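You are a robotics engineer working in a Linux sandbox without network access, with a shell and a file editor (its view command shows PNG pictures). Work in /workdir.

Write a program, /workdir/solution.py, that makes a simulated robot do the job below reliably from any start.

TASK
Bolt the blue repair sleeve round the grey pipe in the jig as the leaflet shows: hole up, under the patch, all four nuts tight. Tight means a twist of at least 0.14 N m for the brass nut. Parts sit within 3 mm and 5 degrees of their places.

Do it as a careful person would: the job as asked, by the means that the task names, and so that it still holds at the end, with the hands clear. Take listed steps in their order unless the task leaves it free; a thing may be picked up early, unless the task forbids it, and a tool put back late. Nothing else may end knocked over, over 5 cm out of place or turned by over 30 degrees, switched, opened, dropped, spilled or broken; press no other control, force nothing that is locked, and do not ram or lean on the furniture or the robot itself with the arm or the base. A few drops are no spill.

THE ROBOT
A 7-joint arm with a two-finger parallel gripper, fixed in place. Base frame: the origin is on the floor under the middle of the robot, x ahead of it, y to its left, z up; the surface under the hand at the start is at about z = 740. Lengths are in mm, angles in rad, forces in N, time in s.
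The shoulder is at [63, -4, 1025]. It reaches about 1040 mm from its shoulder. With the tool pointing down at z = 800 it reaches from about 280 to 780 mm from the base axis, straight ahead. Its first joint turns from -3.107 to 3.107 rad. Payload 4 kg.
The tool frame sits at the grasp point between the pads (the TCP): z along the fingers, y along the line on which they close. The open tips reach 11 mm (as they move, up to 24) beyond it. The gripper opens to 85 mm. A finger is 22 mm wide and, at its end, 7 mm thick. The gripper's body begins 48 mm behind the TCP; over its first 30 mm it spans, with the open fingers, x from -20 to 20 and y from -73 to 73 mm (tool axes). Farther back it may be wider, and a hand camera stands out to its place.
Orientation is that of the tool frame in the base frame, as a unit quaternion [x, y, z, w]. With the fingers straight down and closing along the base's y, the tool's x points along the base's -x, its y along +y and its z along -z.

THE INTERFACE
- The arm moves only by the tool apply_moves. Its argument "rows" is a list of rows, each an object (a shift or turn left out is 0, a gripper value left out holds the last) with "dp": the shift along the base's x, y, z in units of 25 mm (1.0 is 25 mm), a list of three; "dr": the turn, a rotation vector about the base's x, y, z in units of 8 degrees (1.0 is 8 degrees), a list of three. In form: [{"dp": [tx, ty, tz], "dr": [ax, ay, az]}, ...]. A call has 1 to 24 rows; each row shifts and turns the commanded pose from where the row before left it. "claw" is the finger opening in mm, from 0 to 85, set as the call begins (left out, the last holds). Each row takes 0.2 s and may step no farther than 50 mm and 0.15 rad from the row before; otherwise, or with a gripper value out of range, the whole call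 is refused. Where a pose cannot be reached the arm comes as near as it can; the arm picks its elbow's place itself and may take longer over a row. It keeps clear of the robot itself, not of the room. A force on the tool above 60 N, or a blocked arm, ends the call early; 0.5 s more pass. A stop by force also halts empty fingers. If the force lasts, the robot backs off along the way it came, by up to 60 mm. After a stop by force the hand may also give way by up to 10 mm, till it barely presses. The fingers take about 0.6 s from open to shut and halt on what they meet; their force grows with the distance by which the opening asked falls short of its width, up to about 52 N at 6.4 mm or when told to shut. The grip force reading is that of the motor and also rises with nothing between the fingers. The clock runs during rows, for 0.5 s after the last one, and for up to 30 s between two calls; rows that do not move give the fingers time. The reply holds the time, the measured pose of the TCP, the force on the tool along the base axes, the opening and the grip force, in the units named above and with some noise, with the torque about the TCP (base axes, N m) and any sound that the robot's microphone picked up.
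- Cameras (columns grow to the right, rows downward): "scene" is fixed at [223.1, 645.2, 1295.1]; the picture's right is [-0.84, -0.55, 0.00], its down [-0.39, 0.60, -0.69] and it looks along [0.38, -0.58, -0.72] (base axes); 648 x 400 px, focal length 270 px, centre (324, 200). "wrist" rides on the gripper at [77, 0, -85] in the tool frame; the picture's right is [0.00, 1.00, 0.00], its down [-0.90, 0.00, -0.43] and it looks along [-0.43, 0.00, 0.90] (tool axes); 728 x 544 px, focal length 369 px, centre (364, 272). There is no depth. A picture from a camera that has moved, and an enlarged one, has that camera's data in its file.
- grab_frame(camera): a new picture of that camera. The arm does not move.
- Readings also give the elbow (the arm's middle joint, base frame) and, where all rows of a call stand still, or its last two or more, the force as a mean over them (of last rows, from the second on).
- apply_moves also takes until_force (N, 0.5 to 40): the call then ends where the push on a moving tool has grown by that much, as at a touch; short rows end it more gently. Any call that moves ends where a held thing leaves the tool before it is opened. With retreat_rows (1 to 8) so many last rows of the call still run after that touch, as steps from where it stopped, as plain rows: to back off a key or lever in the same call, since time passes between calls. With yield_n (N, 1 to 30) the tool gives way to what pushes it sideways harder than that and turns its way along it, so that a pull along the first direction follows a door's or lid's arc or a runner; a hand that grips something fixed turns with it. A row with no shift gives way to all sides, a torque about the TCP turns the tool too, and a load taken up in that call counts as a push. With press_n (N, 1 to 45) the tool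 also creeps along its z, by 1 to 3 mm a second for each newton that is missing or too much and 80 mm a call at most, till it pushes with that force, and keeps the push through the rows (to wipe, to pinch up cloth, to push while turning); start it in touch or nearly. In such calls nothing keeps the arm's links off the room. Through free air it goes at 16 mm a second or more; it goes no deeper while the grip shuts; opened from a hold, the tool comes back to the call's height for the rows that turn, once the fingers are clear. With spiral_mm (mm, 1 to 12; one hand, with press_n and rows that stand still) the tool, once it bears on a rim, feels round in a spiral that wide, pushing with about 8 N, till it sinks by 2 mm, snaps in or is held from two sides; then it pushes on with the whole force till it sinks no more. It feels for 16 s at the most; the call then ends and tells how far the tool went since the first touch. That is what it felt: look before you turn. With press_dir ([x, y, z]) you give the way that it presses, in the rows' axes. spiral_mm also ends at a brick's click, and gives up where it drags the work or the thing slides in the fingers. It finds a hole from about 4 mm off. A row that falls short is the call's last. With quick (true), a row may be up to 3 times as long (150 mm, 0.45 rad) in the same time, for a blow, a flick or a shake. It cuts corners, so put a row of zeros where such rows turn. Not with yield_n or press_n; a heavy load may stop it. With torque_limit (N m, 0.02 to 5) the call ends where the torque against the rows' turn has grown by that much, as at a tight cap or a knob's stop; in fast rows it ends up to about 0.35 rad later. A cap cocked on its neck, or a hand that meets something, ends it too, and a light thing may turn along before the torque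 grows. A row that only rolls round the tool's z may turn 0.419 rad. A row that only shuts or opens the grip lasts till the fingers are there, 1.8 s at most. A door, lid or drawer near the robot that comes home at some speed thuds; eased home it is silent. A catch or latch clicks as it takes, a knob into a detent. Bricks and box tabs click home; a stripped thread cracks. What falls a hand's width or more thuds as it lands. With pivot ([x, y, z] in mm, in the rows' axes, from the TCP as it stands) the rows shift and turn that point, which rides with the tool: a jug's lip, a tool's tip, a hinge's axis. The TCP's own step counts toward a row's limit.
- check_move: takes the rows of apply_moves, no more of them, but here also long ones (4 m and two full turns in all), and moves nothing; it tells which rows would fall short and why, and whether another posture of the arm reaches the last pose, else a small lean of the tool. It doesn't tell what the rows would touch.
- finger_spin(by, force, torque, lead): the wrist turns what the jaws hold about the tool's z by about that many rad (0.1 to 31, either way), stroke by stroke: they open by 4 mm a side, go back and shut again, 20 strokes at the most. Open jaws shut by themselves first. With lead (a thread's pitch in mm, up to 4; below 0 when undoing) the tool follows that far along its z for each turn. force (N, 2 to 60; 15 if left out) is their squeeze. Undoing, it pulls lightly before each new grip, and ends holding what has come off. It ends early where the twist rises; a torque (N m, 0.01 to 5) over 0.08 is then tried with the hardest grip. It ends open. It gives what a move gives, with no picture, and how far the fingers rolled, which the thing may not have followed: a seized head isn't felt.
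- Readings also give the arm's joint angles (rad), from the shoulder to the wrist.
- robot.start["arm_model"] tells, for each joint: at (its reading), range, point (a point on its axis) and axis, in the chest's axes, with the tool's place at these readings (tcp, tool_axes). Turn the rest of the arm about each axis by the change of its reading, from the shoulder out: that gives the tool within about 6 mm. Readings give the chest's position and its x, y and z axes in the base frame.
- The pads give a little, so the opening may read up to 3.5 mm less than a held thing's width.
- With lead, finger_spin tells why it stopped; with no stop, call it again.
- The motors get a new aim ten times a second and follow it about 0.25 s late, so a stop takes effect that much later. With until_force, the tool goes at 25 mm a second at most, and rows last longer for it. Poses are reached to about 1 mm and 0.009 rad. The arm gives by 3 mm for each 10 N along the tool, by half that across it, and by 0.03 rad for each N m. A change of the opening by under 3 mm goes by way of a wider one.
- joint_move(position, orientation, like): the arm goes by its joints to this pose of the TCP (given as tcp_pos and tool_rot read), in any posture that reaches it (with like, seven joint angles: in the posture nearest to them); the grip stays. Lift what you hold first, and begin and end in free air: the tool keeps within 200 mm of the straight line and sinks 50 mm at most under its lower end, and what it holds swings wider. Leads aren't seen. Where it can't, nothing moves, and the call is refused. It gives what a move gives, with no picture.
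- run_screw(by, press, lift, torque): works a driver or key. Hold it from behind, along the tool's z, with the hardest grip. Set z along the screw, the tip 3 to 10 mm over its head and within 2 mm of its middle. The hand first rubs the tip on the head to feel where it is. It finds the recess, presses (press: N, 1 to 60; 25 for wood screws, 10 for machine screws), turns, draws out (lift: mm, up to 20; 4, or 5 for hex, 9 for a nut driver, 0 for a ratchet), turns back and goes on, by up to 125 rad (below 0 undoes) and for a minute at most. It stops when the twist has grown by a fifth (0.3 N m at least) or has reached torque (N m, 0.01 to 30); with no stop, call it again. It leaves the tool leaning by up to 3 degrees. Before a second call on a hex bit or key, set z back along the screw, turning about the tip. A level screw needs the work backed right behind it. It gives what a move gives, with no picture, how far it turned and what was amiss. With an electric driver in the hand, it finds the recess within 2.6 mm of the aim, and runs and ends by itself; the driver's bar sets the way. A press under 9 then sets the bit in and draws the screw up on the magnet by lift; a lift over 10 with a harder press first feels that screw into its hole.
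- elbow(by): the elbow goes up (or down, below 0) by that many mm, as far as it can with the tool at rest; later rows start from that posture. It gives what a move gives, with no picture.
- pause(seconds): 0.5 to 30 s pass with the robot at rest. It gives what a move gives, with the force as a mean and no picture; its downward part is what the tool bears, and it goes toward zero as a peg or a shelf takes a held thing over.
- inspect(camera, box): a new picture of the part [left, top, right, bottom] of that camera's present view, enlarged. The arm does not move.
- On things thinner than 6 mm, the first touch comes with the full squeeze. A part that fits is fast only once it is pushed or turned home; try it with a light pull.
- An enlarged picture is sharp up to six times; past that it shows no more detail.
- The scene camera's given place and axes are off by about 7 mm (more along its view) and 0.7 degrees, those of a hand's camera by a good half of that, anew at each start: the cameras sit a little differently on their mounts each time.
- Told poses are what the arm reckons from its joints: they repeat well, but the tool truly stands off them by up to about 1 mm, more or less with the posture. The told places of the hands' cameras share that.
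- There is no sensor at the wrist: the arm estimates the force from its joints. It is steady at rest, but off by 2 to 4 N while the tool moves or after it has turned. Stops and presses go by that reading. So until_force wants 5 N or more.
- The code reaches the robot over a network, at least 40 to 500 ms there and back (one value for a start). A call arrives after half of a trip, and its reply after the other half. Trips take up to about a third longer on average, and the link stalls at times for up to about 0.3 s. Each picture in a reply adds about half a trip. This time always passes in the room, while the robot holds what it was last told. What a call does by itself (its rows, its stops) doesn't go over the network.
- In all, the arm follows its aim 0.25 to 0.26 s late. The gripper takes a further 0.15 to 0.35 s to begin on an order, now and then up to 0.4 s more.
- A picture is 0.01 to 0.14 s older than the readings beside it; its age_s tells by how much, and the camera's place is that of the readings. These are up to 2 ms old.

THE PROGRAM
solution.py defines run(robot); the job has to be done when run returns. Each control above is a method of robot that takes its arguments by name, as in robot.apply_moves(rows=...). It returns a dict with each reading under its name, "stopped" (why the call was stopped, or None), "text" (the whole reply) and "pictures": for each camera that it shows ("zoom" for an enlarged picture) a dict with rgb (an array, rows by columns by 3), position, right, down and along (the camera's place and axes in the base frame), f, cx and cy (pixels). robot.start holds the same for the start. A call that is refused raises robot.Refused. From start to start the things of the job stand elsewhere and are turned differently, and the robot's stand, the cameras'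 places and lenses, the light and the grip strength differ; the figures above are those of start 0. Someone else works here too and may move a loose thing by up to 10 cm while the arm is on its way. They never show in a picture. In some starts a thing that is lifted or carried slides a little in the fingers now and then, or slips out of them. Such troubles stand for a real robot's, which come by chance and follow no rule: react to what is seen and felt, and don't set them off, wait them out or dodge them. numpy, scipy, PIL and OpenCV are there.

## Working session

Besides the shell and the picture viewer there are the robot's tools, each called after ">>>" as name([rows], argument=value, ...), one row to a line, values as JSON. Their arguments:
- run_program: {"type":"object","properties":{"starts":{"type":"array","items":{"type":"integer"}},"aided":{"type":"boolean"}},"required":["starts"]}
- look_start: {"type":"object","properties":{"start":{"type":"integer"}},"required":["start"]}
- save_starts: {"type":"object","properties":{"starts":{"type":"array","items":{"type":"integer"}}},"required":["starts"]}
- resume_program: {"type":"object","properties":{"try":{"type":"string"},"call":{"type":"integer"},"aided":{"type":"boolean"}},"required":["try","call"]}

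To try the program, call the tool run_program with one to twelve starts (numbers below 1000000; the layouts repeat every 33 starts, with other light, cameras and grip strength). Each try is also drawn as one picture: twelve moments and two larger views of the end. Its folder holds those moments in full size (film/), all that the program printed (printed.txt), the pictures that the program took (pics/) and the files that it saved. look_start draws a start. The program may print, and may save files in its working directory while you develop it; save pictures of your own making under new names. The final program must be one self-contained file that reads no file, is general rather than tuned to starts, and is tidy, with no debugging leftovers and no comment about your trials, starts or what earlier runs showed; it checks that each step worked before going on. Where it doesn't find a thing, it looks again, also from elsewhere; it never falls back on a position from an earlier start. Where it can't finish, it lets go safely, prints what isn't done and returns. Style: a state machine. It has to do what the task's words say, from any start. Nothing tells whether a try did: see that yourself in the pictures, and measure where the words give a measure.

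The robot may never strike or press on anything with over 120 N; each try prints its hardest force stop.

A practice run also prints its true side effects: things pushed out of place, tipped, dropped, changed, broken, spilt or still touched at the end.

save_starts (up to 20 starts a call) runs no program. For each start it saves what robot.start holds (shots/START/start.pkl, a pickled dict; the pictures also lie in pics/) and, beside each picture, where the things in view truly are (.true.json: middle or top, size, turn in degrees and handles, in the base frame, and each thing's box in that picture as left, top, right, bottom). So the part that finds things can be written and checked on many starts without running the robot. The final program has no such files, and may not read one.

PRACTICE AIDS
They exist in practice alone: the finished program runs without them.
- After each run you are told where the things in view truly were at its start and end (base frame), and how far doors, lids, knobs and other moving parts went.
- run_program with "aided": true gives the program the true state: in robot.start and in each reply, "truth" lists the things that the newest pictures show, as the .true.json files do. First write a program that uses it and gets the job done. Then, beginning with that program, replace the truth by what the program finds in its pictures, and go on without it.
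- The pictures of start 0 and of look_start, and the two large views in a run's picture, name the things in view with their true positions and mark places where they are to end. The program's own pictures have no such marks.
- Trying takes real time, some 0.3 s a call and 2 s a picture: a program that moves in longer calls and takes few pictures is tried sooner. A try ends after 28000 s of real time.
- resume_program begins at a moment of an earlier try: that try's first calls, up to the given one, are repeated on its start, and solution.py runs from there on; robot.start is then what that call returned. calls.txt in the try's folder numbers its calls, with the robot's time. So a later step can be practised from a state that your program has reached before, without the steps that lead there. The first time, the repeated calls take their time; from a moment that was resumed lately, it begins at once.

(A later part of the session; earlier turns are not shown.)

```bash
cd /workdir && ls -la . src dev runs && cat build.sh && cat src/a_geometry.py
```

```text
.:
total 52
drwxr-xr-x  8 agent agent 4096 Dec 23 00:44 .
drwxr-xr-x 22 root  root  4096 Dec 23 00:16 ..
-rwxr-xr-x  1 agent agent   57 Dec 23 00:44 build.sh
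drwxr-xr-x  2 agent agent 4096 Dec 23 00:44 dev
-rwxr-xr-x  1 agent agent  857 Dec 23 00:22 mont.py
drwxr-xr-x  2 agent agent 4096 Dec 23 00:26 pics
drwxr-xr-x 23 agent agent 4096 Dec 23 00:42 runs
drwxr-xr-x 23 agent agent 4096 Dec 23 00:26 shots
-rw-r--r--  1 agent agent 3447 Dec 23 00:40 solution.py
drwxr-xr-x  2 agent agent 4096 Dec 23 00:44 src
drwxr-xr-x  3 agent agent 4096 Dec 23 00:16 start0
-rw-r--r--  1 agent agent  704 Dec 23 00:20 tru.py

dev:
total 80
drwxr-xr-x 2 agent agent  4096 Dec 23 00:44 .
drwxr-xr-x 8 agent agent  4096 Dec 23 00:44 ..
-rw-r--r-- 1 agent agent  2547 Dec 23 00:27 base0.py
-rw-r--r-- 1 agent agent  4908 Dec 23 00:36 geo.py
-rw-r--r-- 1 agent agent  3971 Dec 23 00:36 m_all.py
-rw-r--r-- 1 agent agent   956 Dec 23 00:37 m_fin.py
-rw-r--r-- 1 agent agent  1078 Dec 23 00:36 m_jig.py
-rw-r--r-- 1 agent agent  2102 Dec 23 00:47 o1.txt
-rw-r--r-- 1 agent agent  1956 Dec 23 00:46 o2.txt
-rw-r--r-- 1 agent agent 30234 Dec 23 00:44 sol.py
-rw-r--r-- 1 agent agent  1017 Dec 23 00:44 t_det.py
-rw-r--r-- 1 agent agent  1211 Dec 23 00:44 tools.py

runs:
total 92
drwxr-xr-x 23 agent agent 4096 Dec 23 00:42 .
drwxr-xr-x  8 agent agent 4096 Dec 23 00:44 ..
drwxr-xr-x  4 agent agent 4096 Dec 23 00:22 002_start1
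drwxr-xr-x  4 agent agent 4096 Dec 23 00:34 004_start1
drwxr-xr-x  4 agent agent 4096 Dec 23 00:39 005_start0
drwxr-xr-x  4 agent agent 4096 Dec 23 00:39 005_start1
drwxr-xr-x  4 agent agent 4096 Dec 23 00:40 005_start2
drwxr-xr-x  4 agent agent 4096 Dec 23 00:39 005_start3
drwxr-xr-x  4 agent agent 4096 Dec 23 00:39 005_start4
drwxr-xr-x  4 agent agent 4096 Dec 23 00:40 005_start5
drwxr-xr-x  4 agent agent 4096 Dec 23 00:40 005_start6
drwxr-xr-x  4 agent agent 4096 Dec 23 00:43 006_start10
drwxr-xr-x  4 agent agent 4096 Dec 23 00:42 006_start11
drwxr-xr-x  4 agent agent 4096 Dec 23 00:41 006_start12
drwxr-xr-x  4 agent agent 4096 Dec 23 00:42 006_start13
drwxr-xr-x  4 agent agent 4096 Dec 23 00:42 006_start14
drwxr-xr-x  4 agent agent 4096 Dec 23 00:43 006_start15
drwxr-xr-x  4 agent agent 4096 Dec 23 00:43 006_start18
drwxr-xr-x  4 agent agent 4096 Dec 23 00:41 006_start19
drwxr-xr-x  4 agent agent 4096 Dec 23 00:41 006_start20
drwxr-xr-x  4 agent agent 4096 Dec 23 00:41 006_start7
drwxr-xr-x  4 agent agent 4096 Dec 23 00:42 006_start8
drwxr-xr-x  4 agent agent 4096 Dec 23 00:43 006_start9

src:
total 44
drwxr-xr-x 2 agent agent  4096 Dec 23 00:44 .
drwxr-xr-x 8 agent agent  4096 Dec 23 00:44 ..
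-rw-r--r-- 1 agent agent  6563 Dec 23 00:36 a_geometry.py
-rw-r--r-- 1 agent agent  6583 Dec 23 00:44 b_parts.py
-rw-r--r-- 1 agent agent 17088 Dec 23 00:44 c_vision.py
#!/bin/bash
cd /workdir; cat src/[a-z]_*.py > dev/sol.py
import cv2
import numpy as np
from scipy import ndimage
from scipy.spatial.transform import Rotation

DEG = np.pi / 180
X, Y, Z = np.eye(3)


# ---------------------------------------------------------------- poses

def unit(v):
    v = np.asarray(v, float)
    return v / (np.linalg.norm(v, axis=-1, keepdims=True) + 1e-12)


def wrap(angle, period=2 * np.pi):
    return (angle + period / 2) % period - period / 2


def pose(rotation=np.eye(3), place=(0, 0, 0)):
    T = np.eye(4)
    T[:3, :3], T[:3, 3] = rotation, place
    return T


def shift(x=0.0, y=0.0, z=0.0):
    return pose(place=(x, y, z))


def turn(vector):
    return pose(cv2.Rodrigues(np.array(vector, float))[0])


def flat(x, y, z, yaw):
    return shift(x, y, z) @ turn(yaw * Z)


def nudge(six):
    """The pose of a small shift (first three numbers) and turn (last three)."""
    return shift(*six[:3]) @ turn(six[3:6])


def inverse(T):
    return pose(T[:3, :3].T, -T[:3, :3].T @ T[:3, 3])


def apply(T, points):
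    return np.asarray(points, float) @ T[:3, :3].T + T[:3, 3]


def turn_between(A, B):
    """The rotation vector, in base axes, that turns pose A into pose B."""
    return Rotation.from_matrix(B[:3, :3] @ A[:3, :3].T).as_rotvec()


def about(point, vector):
    """A turn by the rotation vector about a line through the point."""
    return shift(*point) @ turn(vector) @ shift(*-np.asarray(point))


def yaw_of(T):
    return np.arctan2(T[1, 0], T[0, 0])


def angle_between(a, b):
    return np.arccos(np.clip(unit(a) @ unit(b), -1, 1))


def swing(a, b):
    """The shortest rotation vector that takes direction a to direction b."""
    return unit(np.cross(a, b)) * angle_between(a, b)


def distance(A, B):
    return np.linalg.norm(A[:3, 3] - B[:3, 3])


# ---------------------------------------------------------------- shapes

class Shape:
    """A rigid thing: edges to seek in pictures, and convex solids that hide and obstruct."""

    def __init__(self, spacing=2.5):
        self.spacing = spacing
        self.edges = np.zeros((0, 7))
        self.rods = []
        self.solids = []
        self.corners = []

    def _add(self, points, tangents, weight):
        if weight:
            tangents = np.broadcast_to(tangents, points.shape)
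            self.edges = np.vstack([self.edges, np.c_[points, tangents, np.full(len(points), weight)]])

    def _steps(self, length, least):
        count = max(least, int(length / self.spacing))
        return (np.arange(count)[:, None] + 0.5) / count

    def line(self, a, b, weight=1.0):
        a, b = np.array(a, float), np.array(b, float)
        self._add(a + self._steps(np.linalg.norm(b - a), 1) * (b - a), unit(b - a), weight)

    def arc(self, centre, axis, radius, start=0.0, end=2 * np.pi, weight=1.0):
        u, v = np.eye(3)[(axis + 1) % 3], np.eye(3)[(axis + 2) % 3]
        a = start + self._steps(radius * (end - start), 16) * (end - start)
        self._add(centre + radius * (np.cos(a) * u + np.sin(a) * v), np.cos(a) * v - np.sin(a) * u, weight)

    def prism(self, outline, axis, low, high, weight=1.0):
        """A convex outline, given in the two axes that follow `axis`, drawn out along it."""
        rings = [np.roll(np.c_[np.full(len(outline), h), outline], axis, axis=1).astype(float) for h in (low, high)]
        corners = np.vstack(rings)
        along = np.eye(3)[axis]
        normals = np.vstack([unit(np.cross(np.roll(rings[0], -1, 0) - rings[0], along)), along, along])
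        anchors = np.vstack([rings[0], rings[0][0], rings[1][0]])
        normals *= np.sign(np.sum(normals * (anchors - corners.mean(0)), 1))[:, None]
        self.solids.append((normals, np.sum(normals * anchors, 1)))
        self.corners.append(corners)
        for i in range(len(outline) if weight else 0):
            self.line(rings[0][i], rings[1][i], weight)
            for ring in rings:
                self.line(ring[i - 1], ring[i], weight)

    def box(self, xs, ys, zs, weight=1.0):
        self.prism([(xs[0], ys[0]), (xs[1], ys[0]), (xs[1], ys[1]), (xs[0], ys[1])], 2, *zs, weight)

    def rod(self, centre, axis, low, high, radius, weight=1.0):
        """A round bar; its outline depends on where it is seen from."""
        a = np.arange(12) * np.pi / 6
        self.prism(np.add(centre, radius * np.c_[np.cos(a), np.sin(a)]), axis, low, high, 0)
        self.outline(centre, axis, low, high, radius, weight)

    def outline(self, centre, axis, low, high, radius, weight=1.0, above=-np.inf):
        heights = low + self._steps(high - low, 2) * (high - low)
        spine = np.roll(np.c_[heights, np.tile(centre, (len(heights), 1))], axis, axis=1)
        if weight:
            self.rods.append((spine, np.eye(3)[axis], radius, weight, above))

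    def vault(self, height, inner, outer, half_length, start, end):
        """The solids of a curved wall round a line along x."""
        cuts = np.linspace(start, end, 7)
        for a, b in zip(cuts, cuts[1:]):
            rim = [(inner + 0.5, a), (outer, a), (outer, b), (inner + 0.5, b)]
            self.prism([(r * np.cos(t), height + r * np.sin(t)) for r, t in rim], 0, -half_length, half_length, 0)

    def seen_from(self, eye):
        """Rows of point, tangent and weight: all edges, and the outlines that an eye sees."""
        rows = [self.edges]
        for spine, along, radius, weight, above in self.rods:
            out = eye - spine[0]
            out = out - along * (out @ along)
            cosine = min(radius / np.linalg.norm(out), 1.0)
            for side in (-1, 1):
                offset = radius * (cosine * unit(out) + side * np.sqrt(1 - cosine ** 2) * np.cross(along, unit(out)))
                if spine[0, 2] + offset[2] > above:
                    rows.append(np.c_[spine + offset, np.tile([*along, weight], (len(spine), 1))])
        return np.vstack(rows)

    def hides(self, eye, points, margin=-0.3):
        """Which of the points lie behind or inside the shape grown by the margin."""
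        hidden = np.zeros(len(points), bool)
        rays = points - eye
        for normals, offsets in self.solids:
            rate = rays @ normals.T + 1e-9
            t = (offsets + margin - normals @ eye) / rate
            enter = np.where(rate < 0, t, 0).max(1, initial=0)
            hidden |= enter < np.where(rate > 0, t, 1).min(1, initial=1)
        return hidden

    def gap(self, points):
        """How far each point is outside the shape, at the least; below zero inside it."""
        return np.min([(points @ normals.T - offsets).max(1) for normals, offsets in self.solids], axis=0)
```

```bash
cd /workdir && cat src/b_parts.py
```

```text
# ---------------------------------------------------------------- the things of the job
# x runs along the pipe (or the long side), z up from the underside; lengths in mm.

PIPE_RADIUS = 13.4
PLATE_TOP = 10.0
AXIS_HEIGHT = 22.4
STUD_TOP = 52.4
BOSS_TOP = 20.0
WASHER_HEIGHT = 3.0
NUT_HEIGHT = 10.0
PEG_SHOULDER = 25.6
STUDS = [(17.0, 30.5), (-17.0, -30.5), (-17.0, 30.5), (17.0, -30.5)]
PEGS = (-60.0, -20.0, 20.0, 60.0)
SIDES = (-1, 1)


def add_vee(shape, xs, foot, notch):
    for side in SIDES:
        shape.prism([(0, foot), (side * 22, foot), (side * 22, notch + 15), (side * 15, notch + 15), (0, notch)],
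                    0, *xs, 0.5)


def jig_shape():
    shape = Shape(3.5)
    shape.box((-117.4, 117.4), (-49.6, 49.6), (0, PLATE_TOP), 0.4)
    for s in SIDES:
        shape.box((s * 102.5, s * 113.6), (-21.8, 21.8), (PLATE_TOP, 33.6), 0.3)
        add_vee(shape, (s * 80, s * 96), PLATE_TOP, 12.7)
        rail = [(0, PLATE_TOP), (6.1, PLATE_TOP), (6.1, 17), (2, 17), (0, 14.5)]
        shape.prism([(s * (22.5 + out), z) for out, z in rail], 0, -29.5, 29.5)
        shape.prism([(z, s * (30.5 + out)) for out, z in rail], 1, -21.5, 21.5)
        for t in SIDES:
            shape.arc((s * 100, t * 38, 11), 2, 3.45)
    return shape


def lower_shape():
    shape = Shape(2.0)
    shape.box((-29.8, 29.8), (-22, 22), (0, 4), 0.3)
    shape.vault(AXIS_HEIGHT, PIPE_RADIUS, 21, 29.6, np.pi + 0.05, 2 * np.pi - 0.05)
    for s in SIDES:
        shape.box((-29.7, 29.7), (s * 16.5, s * 41.2), (14.5, 22.1), 0.5)
        shape.box((-29.8, 29.8), (s * 17, s * 22), (0, 14.5), 0)
        shape.line((-29.5, s * PIPE_RADIUS, 22.1), (29.5, s * PIPE_RADIUS, 22.1), 0.5)
        for radius in (PIPE_RADIUS, 16.5):
            shape.arc((s * 29.6, 0, AXIS_HEIGHT), 0, radius, np.pi + 0.1, 2 * np.pi - 0.1, 0.5)
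    for stud in STUDS:
        shape.rod(stud, 2, 22.1, STUD_TOP - 2, 3.96, 0.7)
        shape.rod(stud, 2, STUD_TOP - 2, STUD_TOP, 3.0, 0)
        shape.arc((*stud, STUD_TOP), 2, 3.0)
    return shape


def upper_shape():
    shape = Shape(2.0)
    shape.vault(0, 16.5, 21, 30, 0.1, np.pi - 0.1)
    shape.outline((0, 0), 0, -30, 30, 21, above=8)
    for s in SIDES:
        shape.box((-30, 30), (s * 19.4, s * 41.5), (0, 8.1), 0.5)
        shape.arc((s * 30, 0, 0.1), 0, 16.5, 0.1, np.pi - 0.1)
        shape.arc((s * 30, 0, 0.1), 0, 21, 0.4, np.pi - 0.4)
    for stud in STUDS:
        shape.rod(stud, 2, 8.1, BOSS_TOP, 9.9, 0.5)
        shape.arc((*stud, BOSS_TOP), 2, 9.75, weight=0.7)
        shape.arc((*stud, BOSS_TOP), 2, 4.7, weight=1.5)
    return shape


def patch_shape():
    """Its origin lies on the axis of its curve, a little under its long edges."""
    shape = Shape(2.0)
    rim = 0.112
    shape.vault(0, PIPE_RADIUS, 16.45, 28, rim, np.pi - rim)
    shape.outline((0, 0), 0, -28, 28, 16.45, above=2.5)
    for s in SIDES:
        shape.line((-28, s * 16.35, 1.85), (28, s * 16.35, 1.85))
        shape.arc((s * 28, 0, 0), 0, 16.45, rim, np.pi - rim)
        shape.arc((s * 28, 0, 0), 0, 13.5, rim, np.pi - rim, 0.4)
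    return shape


def pipe_shape():
    """Its origin is its middle, and z points through the hole."""
    shape = Shape(2.5)
    shape.rod((0, 0), 0, -100, 100, PIPE_RADIUS)
    for s in SIDES:
        shape.arc((s * 100, 0, 0), 0, PIPE_RADIUS)
        shape.arc((s * 100, 0, 0), 0, 10.6, weight=0.7)
    return shape


def washer_shape():
    shape = Shape(1.0)
    shape.rod((0, 0), 2, 0, WASHER_HEIGHT, 9.25, 0)
    shape.arc((0, 0, WASHER_HEIGHT), 2, 9.25)
    shape.arc((0, 0, WASHER_HEIGHT), 2, 4.57)
    shape.arc((0, 0, 0), 2, 9.25, weight=0.6)
    return shape


def nut_shape():
    """Two of its flats face along y."""
    shape = Shape(0.8)
    a = np.arange(6) * np.pi / 3
    shape.prism(7.52 * np.c_[np.cos(a), np.sin(a)], 2, 0, NUT_HEIGHT)
    shape.arc((0, 0, NUT_HEIGHT), 2, 4.25, weight=1.5)
    return shape


def board_shape():
    shape = Shape(3.5)
    shape.box((-81.8, 81.8), (-37.8, 37.8), (0, 13.8))
    for x in PEGS:
        for s in SIDES:
            shape.rod((x, s * 20), 2, 13.8, PEG_SHOULDER, 5.7, 0)
            shape.arc((x, s * 20, 29), 2, 4.0, weight=0.3)
    return shape


def rest_shape():
    shape = Shape(3.0)
    shape.box((-70, 70), (-19.5, 19.5), (0, 7.5))
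    for s in SIDES:
        add_vee(shape, (s * 54, s * 70), 0, 8.5)
    return shape


def wrench_shape():
    """The tee wrench, standing in its block."""
    shape = Shape(3.5)
    shape.box((-45, 45), (-27, 27), (0, 40))
    shape.rod((0, 0), 2, 40, 118, 7, 0)
    shape.rod((0, 118), 0, -48, 48, 8)
    return shape


def leaflet_shape():
    """Its origin is the middle of its lower edge, and it leans toward y."""
    shape = Shape(6.0)
    shape.prism([(0, 0), (193, 0), (193, 265), (0, 2)], 0, -210, 210, 0)
    shape.line((-210, 0, 2), (210, 0, 2))
    for s in SIDES:
        shape.line((s * 210, 0, 2), (s * 210, 193, 265))
    return shape


SHAPES = {"jig": jig_shape(), "lower shell": lower_shape(), "upper shell": upper_shape(), "patch": patch_shape(),
          "pipe": pipe_shape(), "washer": washer_shape(), "nut": nut_shape(), "peg board": board_shape(),
          "pipe rest": rest_shape(), "wrench": wrench_shape(), "leaflet": leaflet_shape()}


# ---------------------------------------------------------------- the gripper, in the tool frame

FULLY_OPEN = 85.0
CAMERA_TILT = np.arcsin(0.4301)
TOLD_MOUNT = shift(76.9, 0, -84.7) @ turn(-CAMERA_TILT * Y) @ turn(np.pi / 2 * Z)


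def tip_reach(opening):
    """How far the tips stand beyond the TCP: the fingers swing on links."""
    return np.sqrt(57.49 ** 2 - (opening / 2 - 5.6) ** 2) - 33.3


def gripper_shape(opening):
    shape = Shape(1.5)
    half, tip = opening / 2, tip_reach(opening)
    for s in SIDES:
        inner, outer = s * half, s * (half + 6.6)
        shape.box((-11, 11), (inner, outer), (tip - 37.2, tip), 0)
        shape.box((-7.5, 7.5), (outer, s * (half + 14)), (tip - 40, tip - 12), 0)
        for x, y in ((11, inner), (11, outer), (-11, inner)):
            shape.line((x, y, tip - 6), (x, y, tip - 35))
        shape.line((10, inner + s, tip - 1.65), (10, outer - s, tip - 1.65), 3.0)
        link = [(half + 1, tip - 38), (half + 15, tip - 38), (24, -80), (4, -80)]
        shape.prism([(s * y, z) for y, z in link], 0, -19.5, 19.5, 0)
        brace = [(half + 10, tip - 41), (half + 33, tip - 44), (68 - opening / 9, -85), (25, -85)]
        shape.prism([(s * y, z) for y, z in brace], 0, -14, 14, 0)
    shape.box((-20, 20), (-22, 22), (-90, -66), 0)
    shape.rod((0, 0), 2, -310, -85, 46, 0)
    return shape
```

```bash
cd /workdir && cat src/c_vision.py
```

```text
# ---------------------------------------------------------------- pictures

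def ramp(value, zero, one):
    return np.clip((value - zero) / (one - zero), 0, 1)


def blur(image, sigma):
    return cv2.GaussianBlur(image, (0, 0), sigma)


def sample(image, pixels):
    """The image at a two-dimensional array of (column, row) places."""
    return cv2.remap(image, np.asarray(pixels, np.float32), None, cv2.INTER_LINEAR, borderMode=cv2.BORDER_REPLICATE)


def grain(image, sigma):
    """The direction across edges as a double angle, of length near 1 on a clear edge and 0 elsewhere."""
    soft = blur(image, sigma)
    gx, gy = (cv2.Sobel(soft, cv2.CV_32F, *order) * sigma / 8 for order in ((1, 0), (0, 1)))
    xx, yy, xy = (gx * gx).sum(2), (gy * gy).sum(2), (gx * gy).sum(2)
    level = xx + yy
    return np.dstack([xx - yy, 2 * xy]) / (0.5 * level + 0.5 * cv2.dilate(level, np.ones((3, 3))) + 6e-4)[..., None]


class Mount:
    """The place of the wrist camera on the tool; all views share it, so calibration betters them all."""

    def __init__(self):
        self.pose = TOLD_MOUNT


class View:
    """A picture of the wrist camera."""

    def __init__(self, picture, opening, mount):
        self.mount = mount
        self.rgb = blur(np.asarray(picture["rgb"], np.float32), 0.7)
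        self.log = np.log(self.rgb + 20)
        self.f = picture["f"]
        self.centre = np.array([picture["cx"], picture["cy"]]) - 0.5
        self.size = np.array(self.rgb.shape[1::-1])
        axes = Rotation.from_matrix(np.c_[picture["right"], picture["down"], picture["along"]]).as_matrix()
        self.hand = pose(axes, picture["position"]) @ inverse(TOLD_MOUNT)
        self.gripper = gripper_shape(opening)
        self._grains = {}
        self._free = None

    @property
    def camera(self):
        return self.hand @ self.mount.pose

    def pixels(self, in_camera):
        return in_camera[..., :2] / np.maximum(in_camera[..., 2:], 1.0) * self.f + self.centre

    def project(self, points):
        return self.pixels(apply(inverse(self.camera), points))

    def scale(self, point):
        """Pixels per mm at that point."""
        return self.f / max(apply(inverse(self.camera), point)[2], 30.0)

    def in_frame(self, pixels):
        return ((pixels > 3) & (pixels < self.size - 4)).all(-1)

    def past_gripper(self, pixels):
        """Which pixels lie in the picture and well clear of the gripper's outline."""
        if self._free is None or self._free[0] is not self.mount.pose:
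            free = np.ones(self.rgb.shape[:2], np.uint8)
            for corners in self.gripper.corners[:-1]:
                outline = self.pixels(apply(inverse(self.mount.pose), corners))
                cv2.fillConvexPoly(free, cv2.convexHull(outline.round().astype(np.int32)), 0)
            slack = 41 if self.mount.pose is TOLD_MOUNT else 7
            self._free = (self.mount.pose, cv2.erode(free, np.ones((slack, slack), np.uint8)))
        at = np.clip(pixels.round().astype(int), 0, self.size - 1)
        return self.in_frame(pixels) & (self._free[1][at[..., 1], at[..., 0]] > 0)

    def grain(self, slack):
        """The edge directions, spread over about `slack` pixels."""
        level = int(np.clip(round(np.log2(max(slack, 1.0))), 0, 4))
        if level not in self._grains:
            self._grains[level] = blur(grain(self.log, 0.8 + 0.2 * level), 0.6 * 2 ** level)
        return self._grains[level]

    def edge_offsets(self, pixels, normals, reach):
        """For each pixel, the way along its normal to the likeliest edge, and whether there is one."""
        step = max(1.0, reach / 12)
        count = int(np.ceil(reach / step)) + 2
        ways = np.arange(-count, count + 1) * step
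        lines = pixels[:, None] + normals[:, None] * ways[None, :, None]
        beside = normals[:, None, ::-1] * [-1, 1]
        profile = sum(sample(self.rgb, lines + k * beside) for k in (-1.5, 0, 1.5)) / 3
        slope = np.linalg.norm(profile[:, 2:] - profile[:, :-2], axis=2) / 2
        slope *= 140 / (profile.mean((1, 2))[:, None] + 30)
        before, here, after = slope[:, :-2], slope[:, 1:-1], slope[:, 2:]
        peak = (here > before) & (here >= after) & (here > 3.5)
        way = ways[2:-2] + step * np.where(peak, 0.5 * (before - after) / (before - 2 * here + after - 1e-6), 0)
        merit = peak * np.sqrt(np.minimum(here, 40)) * np.exp(-2 * (way / reach) ** 2)
        best = merit.argmax(1)[:, None]
        return np.take_along_axis(way, best, 1)[:, 0], merit.max(1) > 0


# ---------------------------------------------------------------- fitting shapes to pictures

def visible_edges(view, shape, seen, others):
    """The edge rows of a shape at pose `seen` in the camera's frame that nothing hides, with pixels and normals."""
    eye = inverse(seen)[:3, 3]
    rows = shape.seen_from(eye)
    pixels = view.pixels(apply(seen, rows[:, :3]))
    rows = rows[view.in_frame(pixels) if shape is view.gripper else view.past_gripper(pixels)]
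    rows = rows[~shape.hides(eye, rows[:, :3])]
    for other, place in others:
        into = inverse(place) @ view.camera
        rows = rows[~other.hides(into[:3, 3], apply(into @ seen, rows[:, :3]))]
    pixels = view.pixels(apply(seen, rows[:, :3]))
    tangents = view.pixels(apply(seen, rows[:, :3] + 0.1 * rows[:, 3:6])) - pixels
    return rows, pixels, unit(tangents[:, ::-1] * [-1, 1])


def adjust(terms, spread, reaches):
    """Robust least squares on edge distances.

    A term is (view, shape, others, seen), where seen(x) is the shape's pose in the camera's frame.
    `spread` is the prior spread of each unknown, `reaches` how far to seek edges in each round, in mm.
    """
    spread = np.maximum(spread, 1e-6)
    x = np.zeros(len(spread))
    for reach in reaches:
        errors, slopes, weights = [], [], []
        for view, shape, others, seen in terms:
            rows, pixels, normals = visible_edges(view, shape, seen(x), others)
            if len(rows) < 5:
                continue
            span = max(2.5, reach * view.f / np.median(apply(seen(x), rows[:, :3])[:, 2]))
            way, found = view.edge_offsets(pixels, normals, span)
            noise = max(0.4, 0.2 * span)
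            moved = [view.pixels(apply(seen(x + dx), rows[:, :3])) - pixels for dx in 1e-4 * np.eye(len(x))]
            slopes.append(np.sum(np.array(moved) * normals, 2).T / (1e-4 * noise))
            errors.append(-way / noise)
            weights.append(found * rows[:, 6] ** 2)
        if not errors:
            break
        error, slope, weight = np.concatenate(errors), np.vstack(slopes), np.concatenate(weights)
        dx = np.zeros(len(x))
        for _ in range(8):
            weighted = slope.T * (0.3 * weight / (1 + (error + slope @ dx) ** 2) ** 1.5)
            dx = -np.linalg.solve(weighted @ slope + np.diag(spread ** -2), weighted @ error + x / spread ** 2)
        x += dx
    return x


def agreement(shape, places, views, others=(), slack=0.0):
    """How well the pictures' edges follow the shape at each of some nearby poses, from 0 to about 1."""
    places = np.asarray(places)
    total, weight = np.zeros(len(places)), 0.0
    for view in views:
        seen = inverse(view.camera) @ places
        rows = visible_edges(view, shape, seen[0], others)[0]
        stride = 1 + len(rows) * len(places) // 60000
        rows = rows[::stride]
        if len(rows):
            points = rows[:, :3] @ seen[:, :3, :3].transpose(0, 2, 1) + seen[:, None, :3, 3]
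            pixels = view.pixels(points)
            t = unit(view.pixels(points + 0.1 * rows[:, 3:6] @ seen[:, :3, :3].transpose(0, 2, 1)) - pixels)
            found = sample(view.grain(slack * view.scale(places[0, :3, 3])), pixels)
            match = found[..., 0] * (t[..., 1] ** 2 - t[..., 0] ** 2) - found[..., 1] * 2 * t[..., 0] * t[..., 1]
            total += stride * (match * view.in_frame(pixels)) @ rows[:, 6]
            weight += stride * rows[:, 6].sum()
    return total / max(weight, 0.15 * shape.edges[:, 6].sum())


def in_frame_of(frame, place):
    """A function from six small numbers to `place` shifted and turned by them in the axes of `frame`."""
    local = inverse(frame) @ place
    return lambda six: frame @ nudge(six) @ local


def home_in(shape, place, views, spread, others=(), frame=None, rounds=4):
    """A coarse search round `place`, in ever smaller clouds of trial poses."""
    random = np.random.default_rng(0)
    spread = np.array(spread, float)
    size = np.abs(shape.edges[:, :2]).max()
    for _ in range(rounds):
        moved = in_frame_of(place if frame is None else frame, place)
        trials = [place] + [moved(six) for six in random.uniform(-1, 1, (250, 6)) * spread]
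        slack = 0.25 * max(spread[:3].max(), size * spread[3:].max())
        place = trials[np.argmax(agreement(shape, trials, views, others, min(slack, 0.15 * size, 3.0)))]
        spread = spread * 0.55
    return place


def fit(shape, place, views, spread, others=(), frame=None, reaches=(2.0, 1.2, 0.7, 0.5)):
    """The pose near `place` that suits the pictures best, and its agreement."""
    moved = in_frame_of(place if frame is None else frame, place)
    terms = [(view, shape, others, lambda x, into=inverse(view.camera): into @ moved(x)) for view in views]
    place = moved(adjust(terms, spread, reaches))
    return place, float(agreement(shape, [place], views, others)[0])


def calibrate(jig, views, others=()):
    """Sets the camera's place on the tool from views of the jig and the fingers; gives the jig's pose."""
    mount = views[0].mount
    fingers = views[0].gripper
    moved = home_in(fingers, views[0].hand, views[:1], (9, 9, 9, 0, 0, 0), rounds=5)
    mount.pose = inverse(moved) @ views[0].camera
    jig = home_in(SHAPES["jig"], jig, views, (10, 10, 4, 0, 0, 0.03), others)
    start, terms = mount.pose, []
    for k, view in enumerate(views):
        def jig_seen(x, k=k, hand=view.hand):
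            camera = shift(*x[10 + 3 * k:13 + 3 * k]) @ hand @ nudge(x[:6]) @ start
            return inverse(camera) @ jig @ flat(*x[6:10])
        terms.append((view, SHAPES["jig"], others, jig_seen))
        terms.append((view, view.gripper, (), lambda x: inverse(nudge(x[:6]) @ start)))
    spread = [2, 2, 2, 0.02, 0.02, 0.02, 5, 5, 5, 0.03] + [0.05] * 3 * len(views)
    x = adjust(terms, np.array(spread), (4, 3, 2, 1.5, 1, 0.7, 0.5, 0.5))
    mount.pose = nudge(x[:6]) @ start
    return jig @ flat(*x[6:10])


# ---------------------------------------------------------------- finding things on the bench

def colours(log):
    """How much each pixel of a log picture looks like each material."""
    warm = log[..., 0] - log[..., 2]
    green = log[..., 1] - (log[..., 0] + log[..., 2]) / 2
    light = log.mean(-1)
    around = blur(cv2.dilate(blur(light, 2), np.ones((21, 21))), 5)
    grey = ramp(np.abs(warm + 0.05), 0.36, 0.22) * ramp(np.abs(green), 0.15, 0.08)
    return {"wood": ramp(warm, 0.22, 0.4) * ramp(green, -0.15, -0.05),
            "blue": ramp(warm, -0.28, -0.55) * ramp(green, -0.3, -0.18),
            "red": ramp(warm, 0.3, 0.6) * ramp(green, -0.12, -0.25),
            "black": grey * ramp(around - light, 0.4, 0.8) * ramp(light, 4.9, 4.5),
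            "paper": grey * ramp(warm, -0.08, 0.04) * ramp(light, 4.6, 5.2),
            "grey": grey}


class Chart:
    """Views laid flat on a level plane over the bench; rows run along x and columns along y."""
    CELL = 2.0

    def __init__(self, views, height, centre, radius):
        ticks = np.arange(-radius, radius + 1, self.CELL)
        self.points = np.dstack(np.meshgrid(centre[0] + ticks, centre[1] + ticks, [height], indexing="ij"))
        self.layers = []
        for view in views:
            pixels = view.project(self.points)
            steep = ramp(unit(view.camera[:3, 3] - self.points)[..., 2], 0.5, 1.0) ** 2
            soft = blur(view.log, max(0.3, 0.35 * self.CELL * view.scale((*centre[:2], height))))
            self.layers.append((sample(soft, pixels), (steep * view.past_gripper(pixels)).astype(np.float32)))

    def mean(self, measure):
        total = sum(np.atleast_3d(measure(image)) * weight[..., None] for image, weight in self.layers)
        return np.squeeze(total / (sum(weight for _, weight in self.layers)[..., None] + 0.01)).astype(np.float32)

    def under(self, image, length, width, yaw):
        """The mean of the image under a turned rectangle round each cell."""
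        count = int(np.hypot(length, width) / 2 / self.CELL) + 1
        x, y = np.mgrid[-count:count + 1, -count:count + 1] * self.CELL
        kernel = (ramp(length / 2 - np.abs(x * np.cos(yaw) + y * np.sin(yaw)), -1, 1)
                  * ramp(width / 2 - np.abs(y * np.cos(yaw) - x * np.sin(yaw)), -1, 1))
        return cv2.filter2D(image, -1, (kernel / kernel.sum()).astype(np.float32), borderType=cv2.BORDER_CONSTANT)

    def peaks(self, merits, yaws, count, apart):
        """The best (x, y, yaw, merit), no two alike."""
        merits, found = np.array(merits), []
        for _ in range(count):
            k, i, j = np.unravel_index(merits.argmax(), merits.shape)
            if merits[k, i, j] <= 0.03:
                break
            found.append((*self.points[i, j, :2], yaws[k], merits[k, i, j]))
            local = apply(inverse(flat(*self.points[i, j], yaws[k])), self.points)
            near = (np.abs(local[..., 0]) < apart[0]) & (np.abs(local[..., 1]) < apart[1])
            merits[np.abs(wrap(yaws - yaws[k], np.pi))[:, None, None] < apart[2] * near] = 0
        return found

    def blobs(self, colour, length, width, count):
        """Where a rectangle of that colour stands out."""
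        image = self.mean(lambda log: colours(log)[colour])
        yaws = np.arange(0, 180, 7.5) * DEG
        grown = (length + 16) * (width + 16) / (length * width)
        merits = []
        for yaw in yaws:
            inside = self.under(image, length, width, yaw)
            border = (grown * self.under(image, length + 16, width + 16, yaw) - inside) / (grown - 1)
            merits.append(inside - border)
        return self.peaks(merits, yaws, count, (length / 2, width / 2, 28 * DEG))

    def bars(self, length, width, count):
        """Where a grey band is shaded along its whole length, as a round bar is."""
        grey = self.mean(lambda log: colours(log)["grey"] - colours(log)["black"])
        edges = self.mean(lambda log: grain(log, 0.7))
        yaws = np.arange(0, 180, 3.0) * DEG
        merits = [self.under(edges @ np.float32([np.cos(2 * yaw), -np.sin(2 * yaw)]), length, width + 6, yaw)
                  * ramp(self.under(grey, length, width - 8, yaw), 0.55, 0.9) for yaw in yaws]
        return self.peaks(merits, yaws, count, (length / 3, width / 2, 20 * DEG))


# For each thing: its colour, the length, width and height of that coloured face, and the height of its origin.
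LOOKS = {"jig": ("wood", 235, 100, 10, 0), "peg board": ("wood", 164, 76, 14, 0), "pipe rest": ("wood", 140, 42, 10, 0),
         "lower shell": ("blue", 60, 83, 22, 0), "upper shell": ("blue", 60, 83, 14, 0),
         "patch": ("black", 56, 33, 8, -1.6), "wrench": ("red", 96, 16, 118, 0), "pipe": ("grey", 200, 27, 17, 17)}
LYING = np.array([1, 1, 0.05, 0, 0, 0.03])
LEANING = np.array([1, 1, 1, 0, 0.01, 0.01])


def paint(name, place, views):
    """The share of a thing's face that has the right colour."""
    colour, length, width, height, origin = LOOKS[name]
    chart = Chart(views, place[2, 3] - origin + height, place[:3, 3], length / 2 + 40)
    local = np.abs(apply(inverse(flat(*place[:3, 3], yaw_of(place))), chart.points))
    face = (local[..., 0] < length / 2 - 3) & (local[..., 1] < width / 2 - 4)
    if name == "lower shell":
        face &= local[..., 1] > 19
    return chart.mean(lambda log: colours(log)[colour])[face].mean()


def detect(name, views, bench, centre, radius, others=()):
    """Seeks a thing that lies on the bench within `radius` of `centre`; gives its best pose and a score."""
    shape = SHAPES[name]
    colour, length, width, height, origin = LOOKS[name]
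    chart = Chart(views, bench + height, centre, radius + length / 2)
    count = 8 if radius > 200 else 4
    best = (None, 0.0)
    for x, y, yaw, _ in chart.bars(length, width, count) if name == "pipe" else chart.blobs(colour, length, width, count):
        place = flat(x, y, bench + origin, yaw)
        near = [view for view in views if view.past_gripper(view.project(apply(place, shape.edges[::9, :3]))).mean() > 0.3]
        if name == "pipe":
            place = home_in(shape, place, near, (0, 8, 14, 0, 0.12, 0.05), others)
            place = home_in(shape, place, near, (40, 0, 0, 0, 0, 0), others, rounds=1)
        else:
            place = home_in(shape, place, near, (10, 10, 0, 0, 0, min(0.35, 22 / length)), others)
        place, score = fit(shape, place, near, 5 * (LEANING if name == "pipe" else LYING), others)
        if score > best[1]:
            score *= ramp(paint(name, place, near), 0.1, 0.55)
            best = max(best, (place, score), key=lambda found: found[1])
    return best
```

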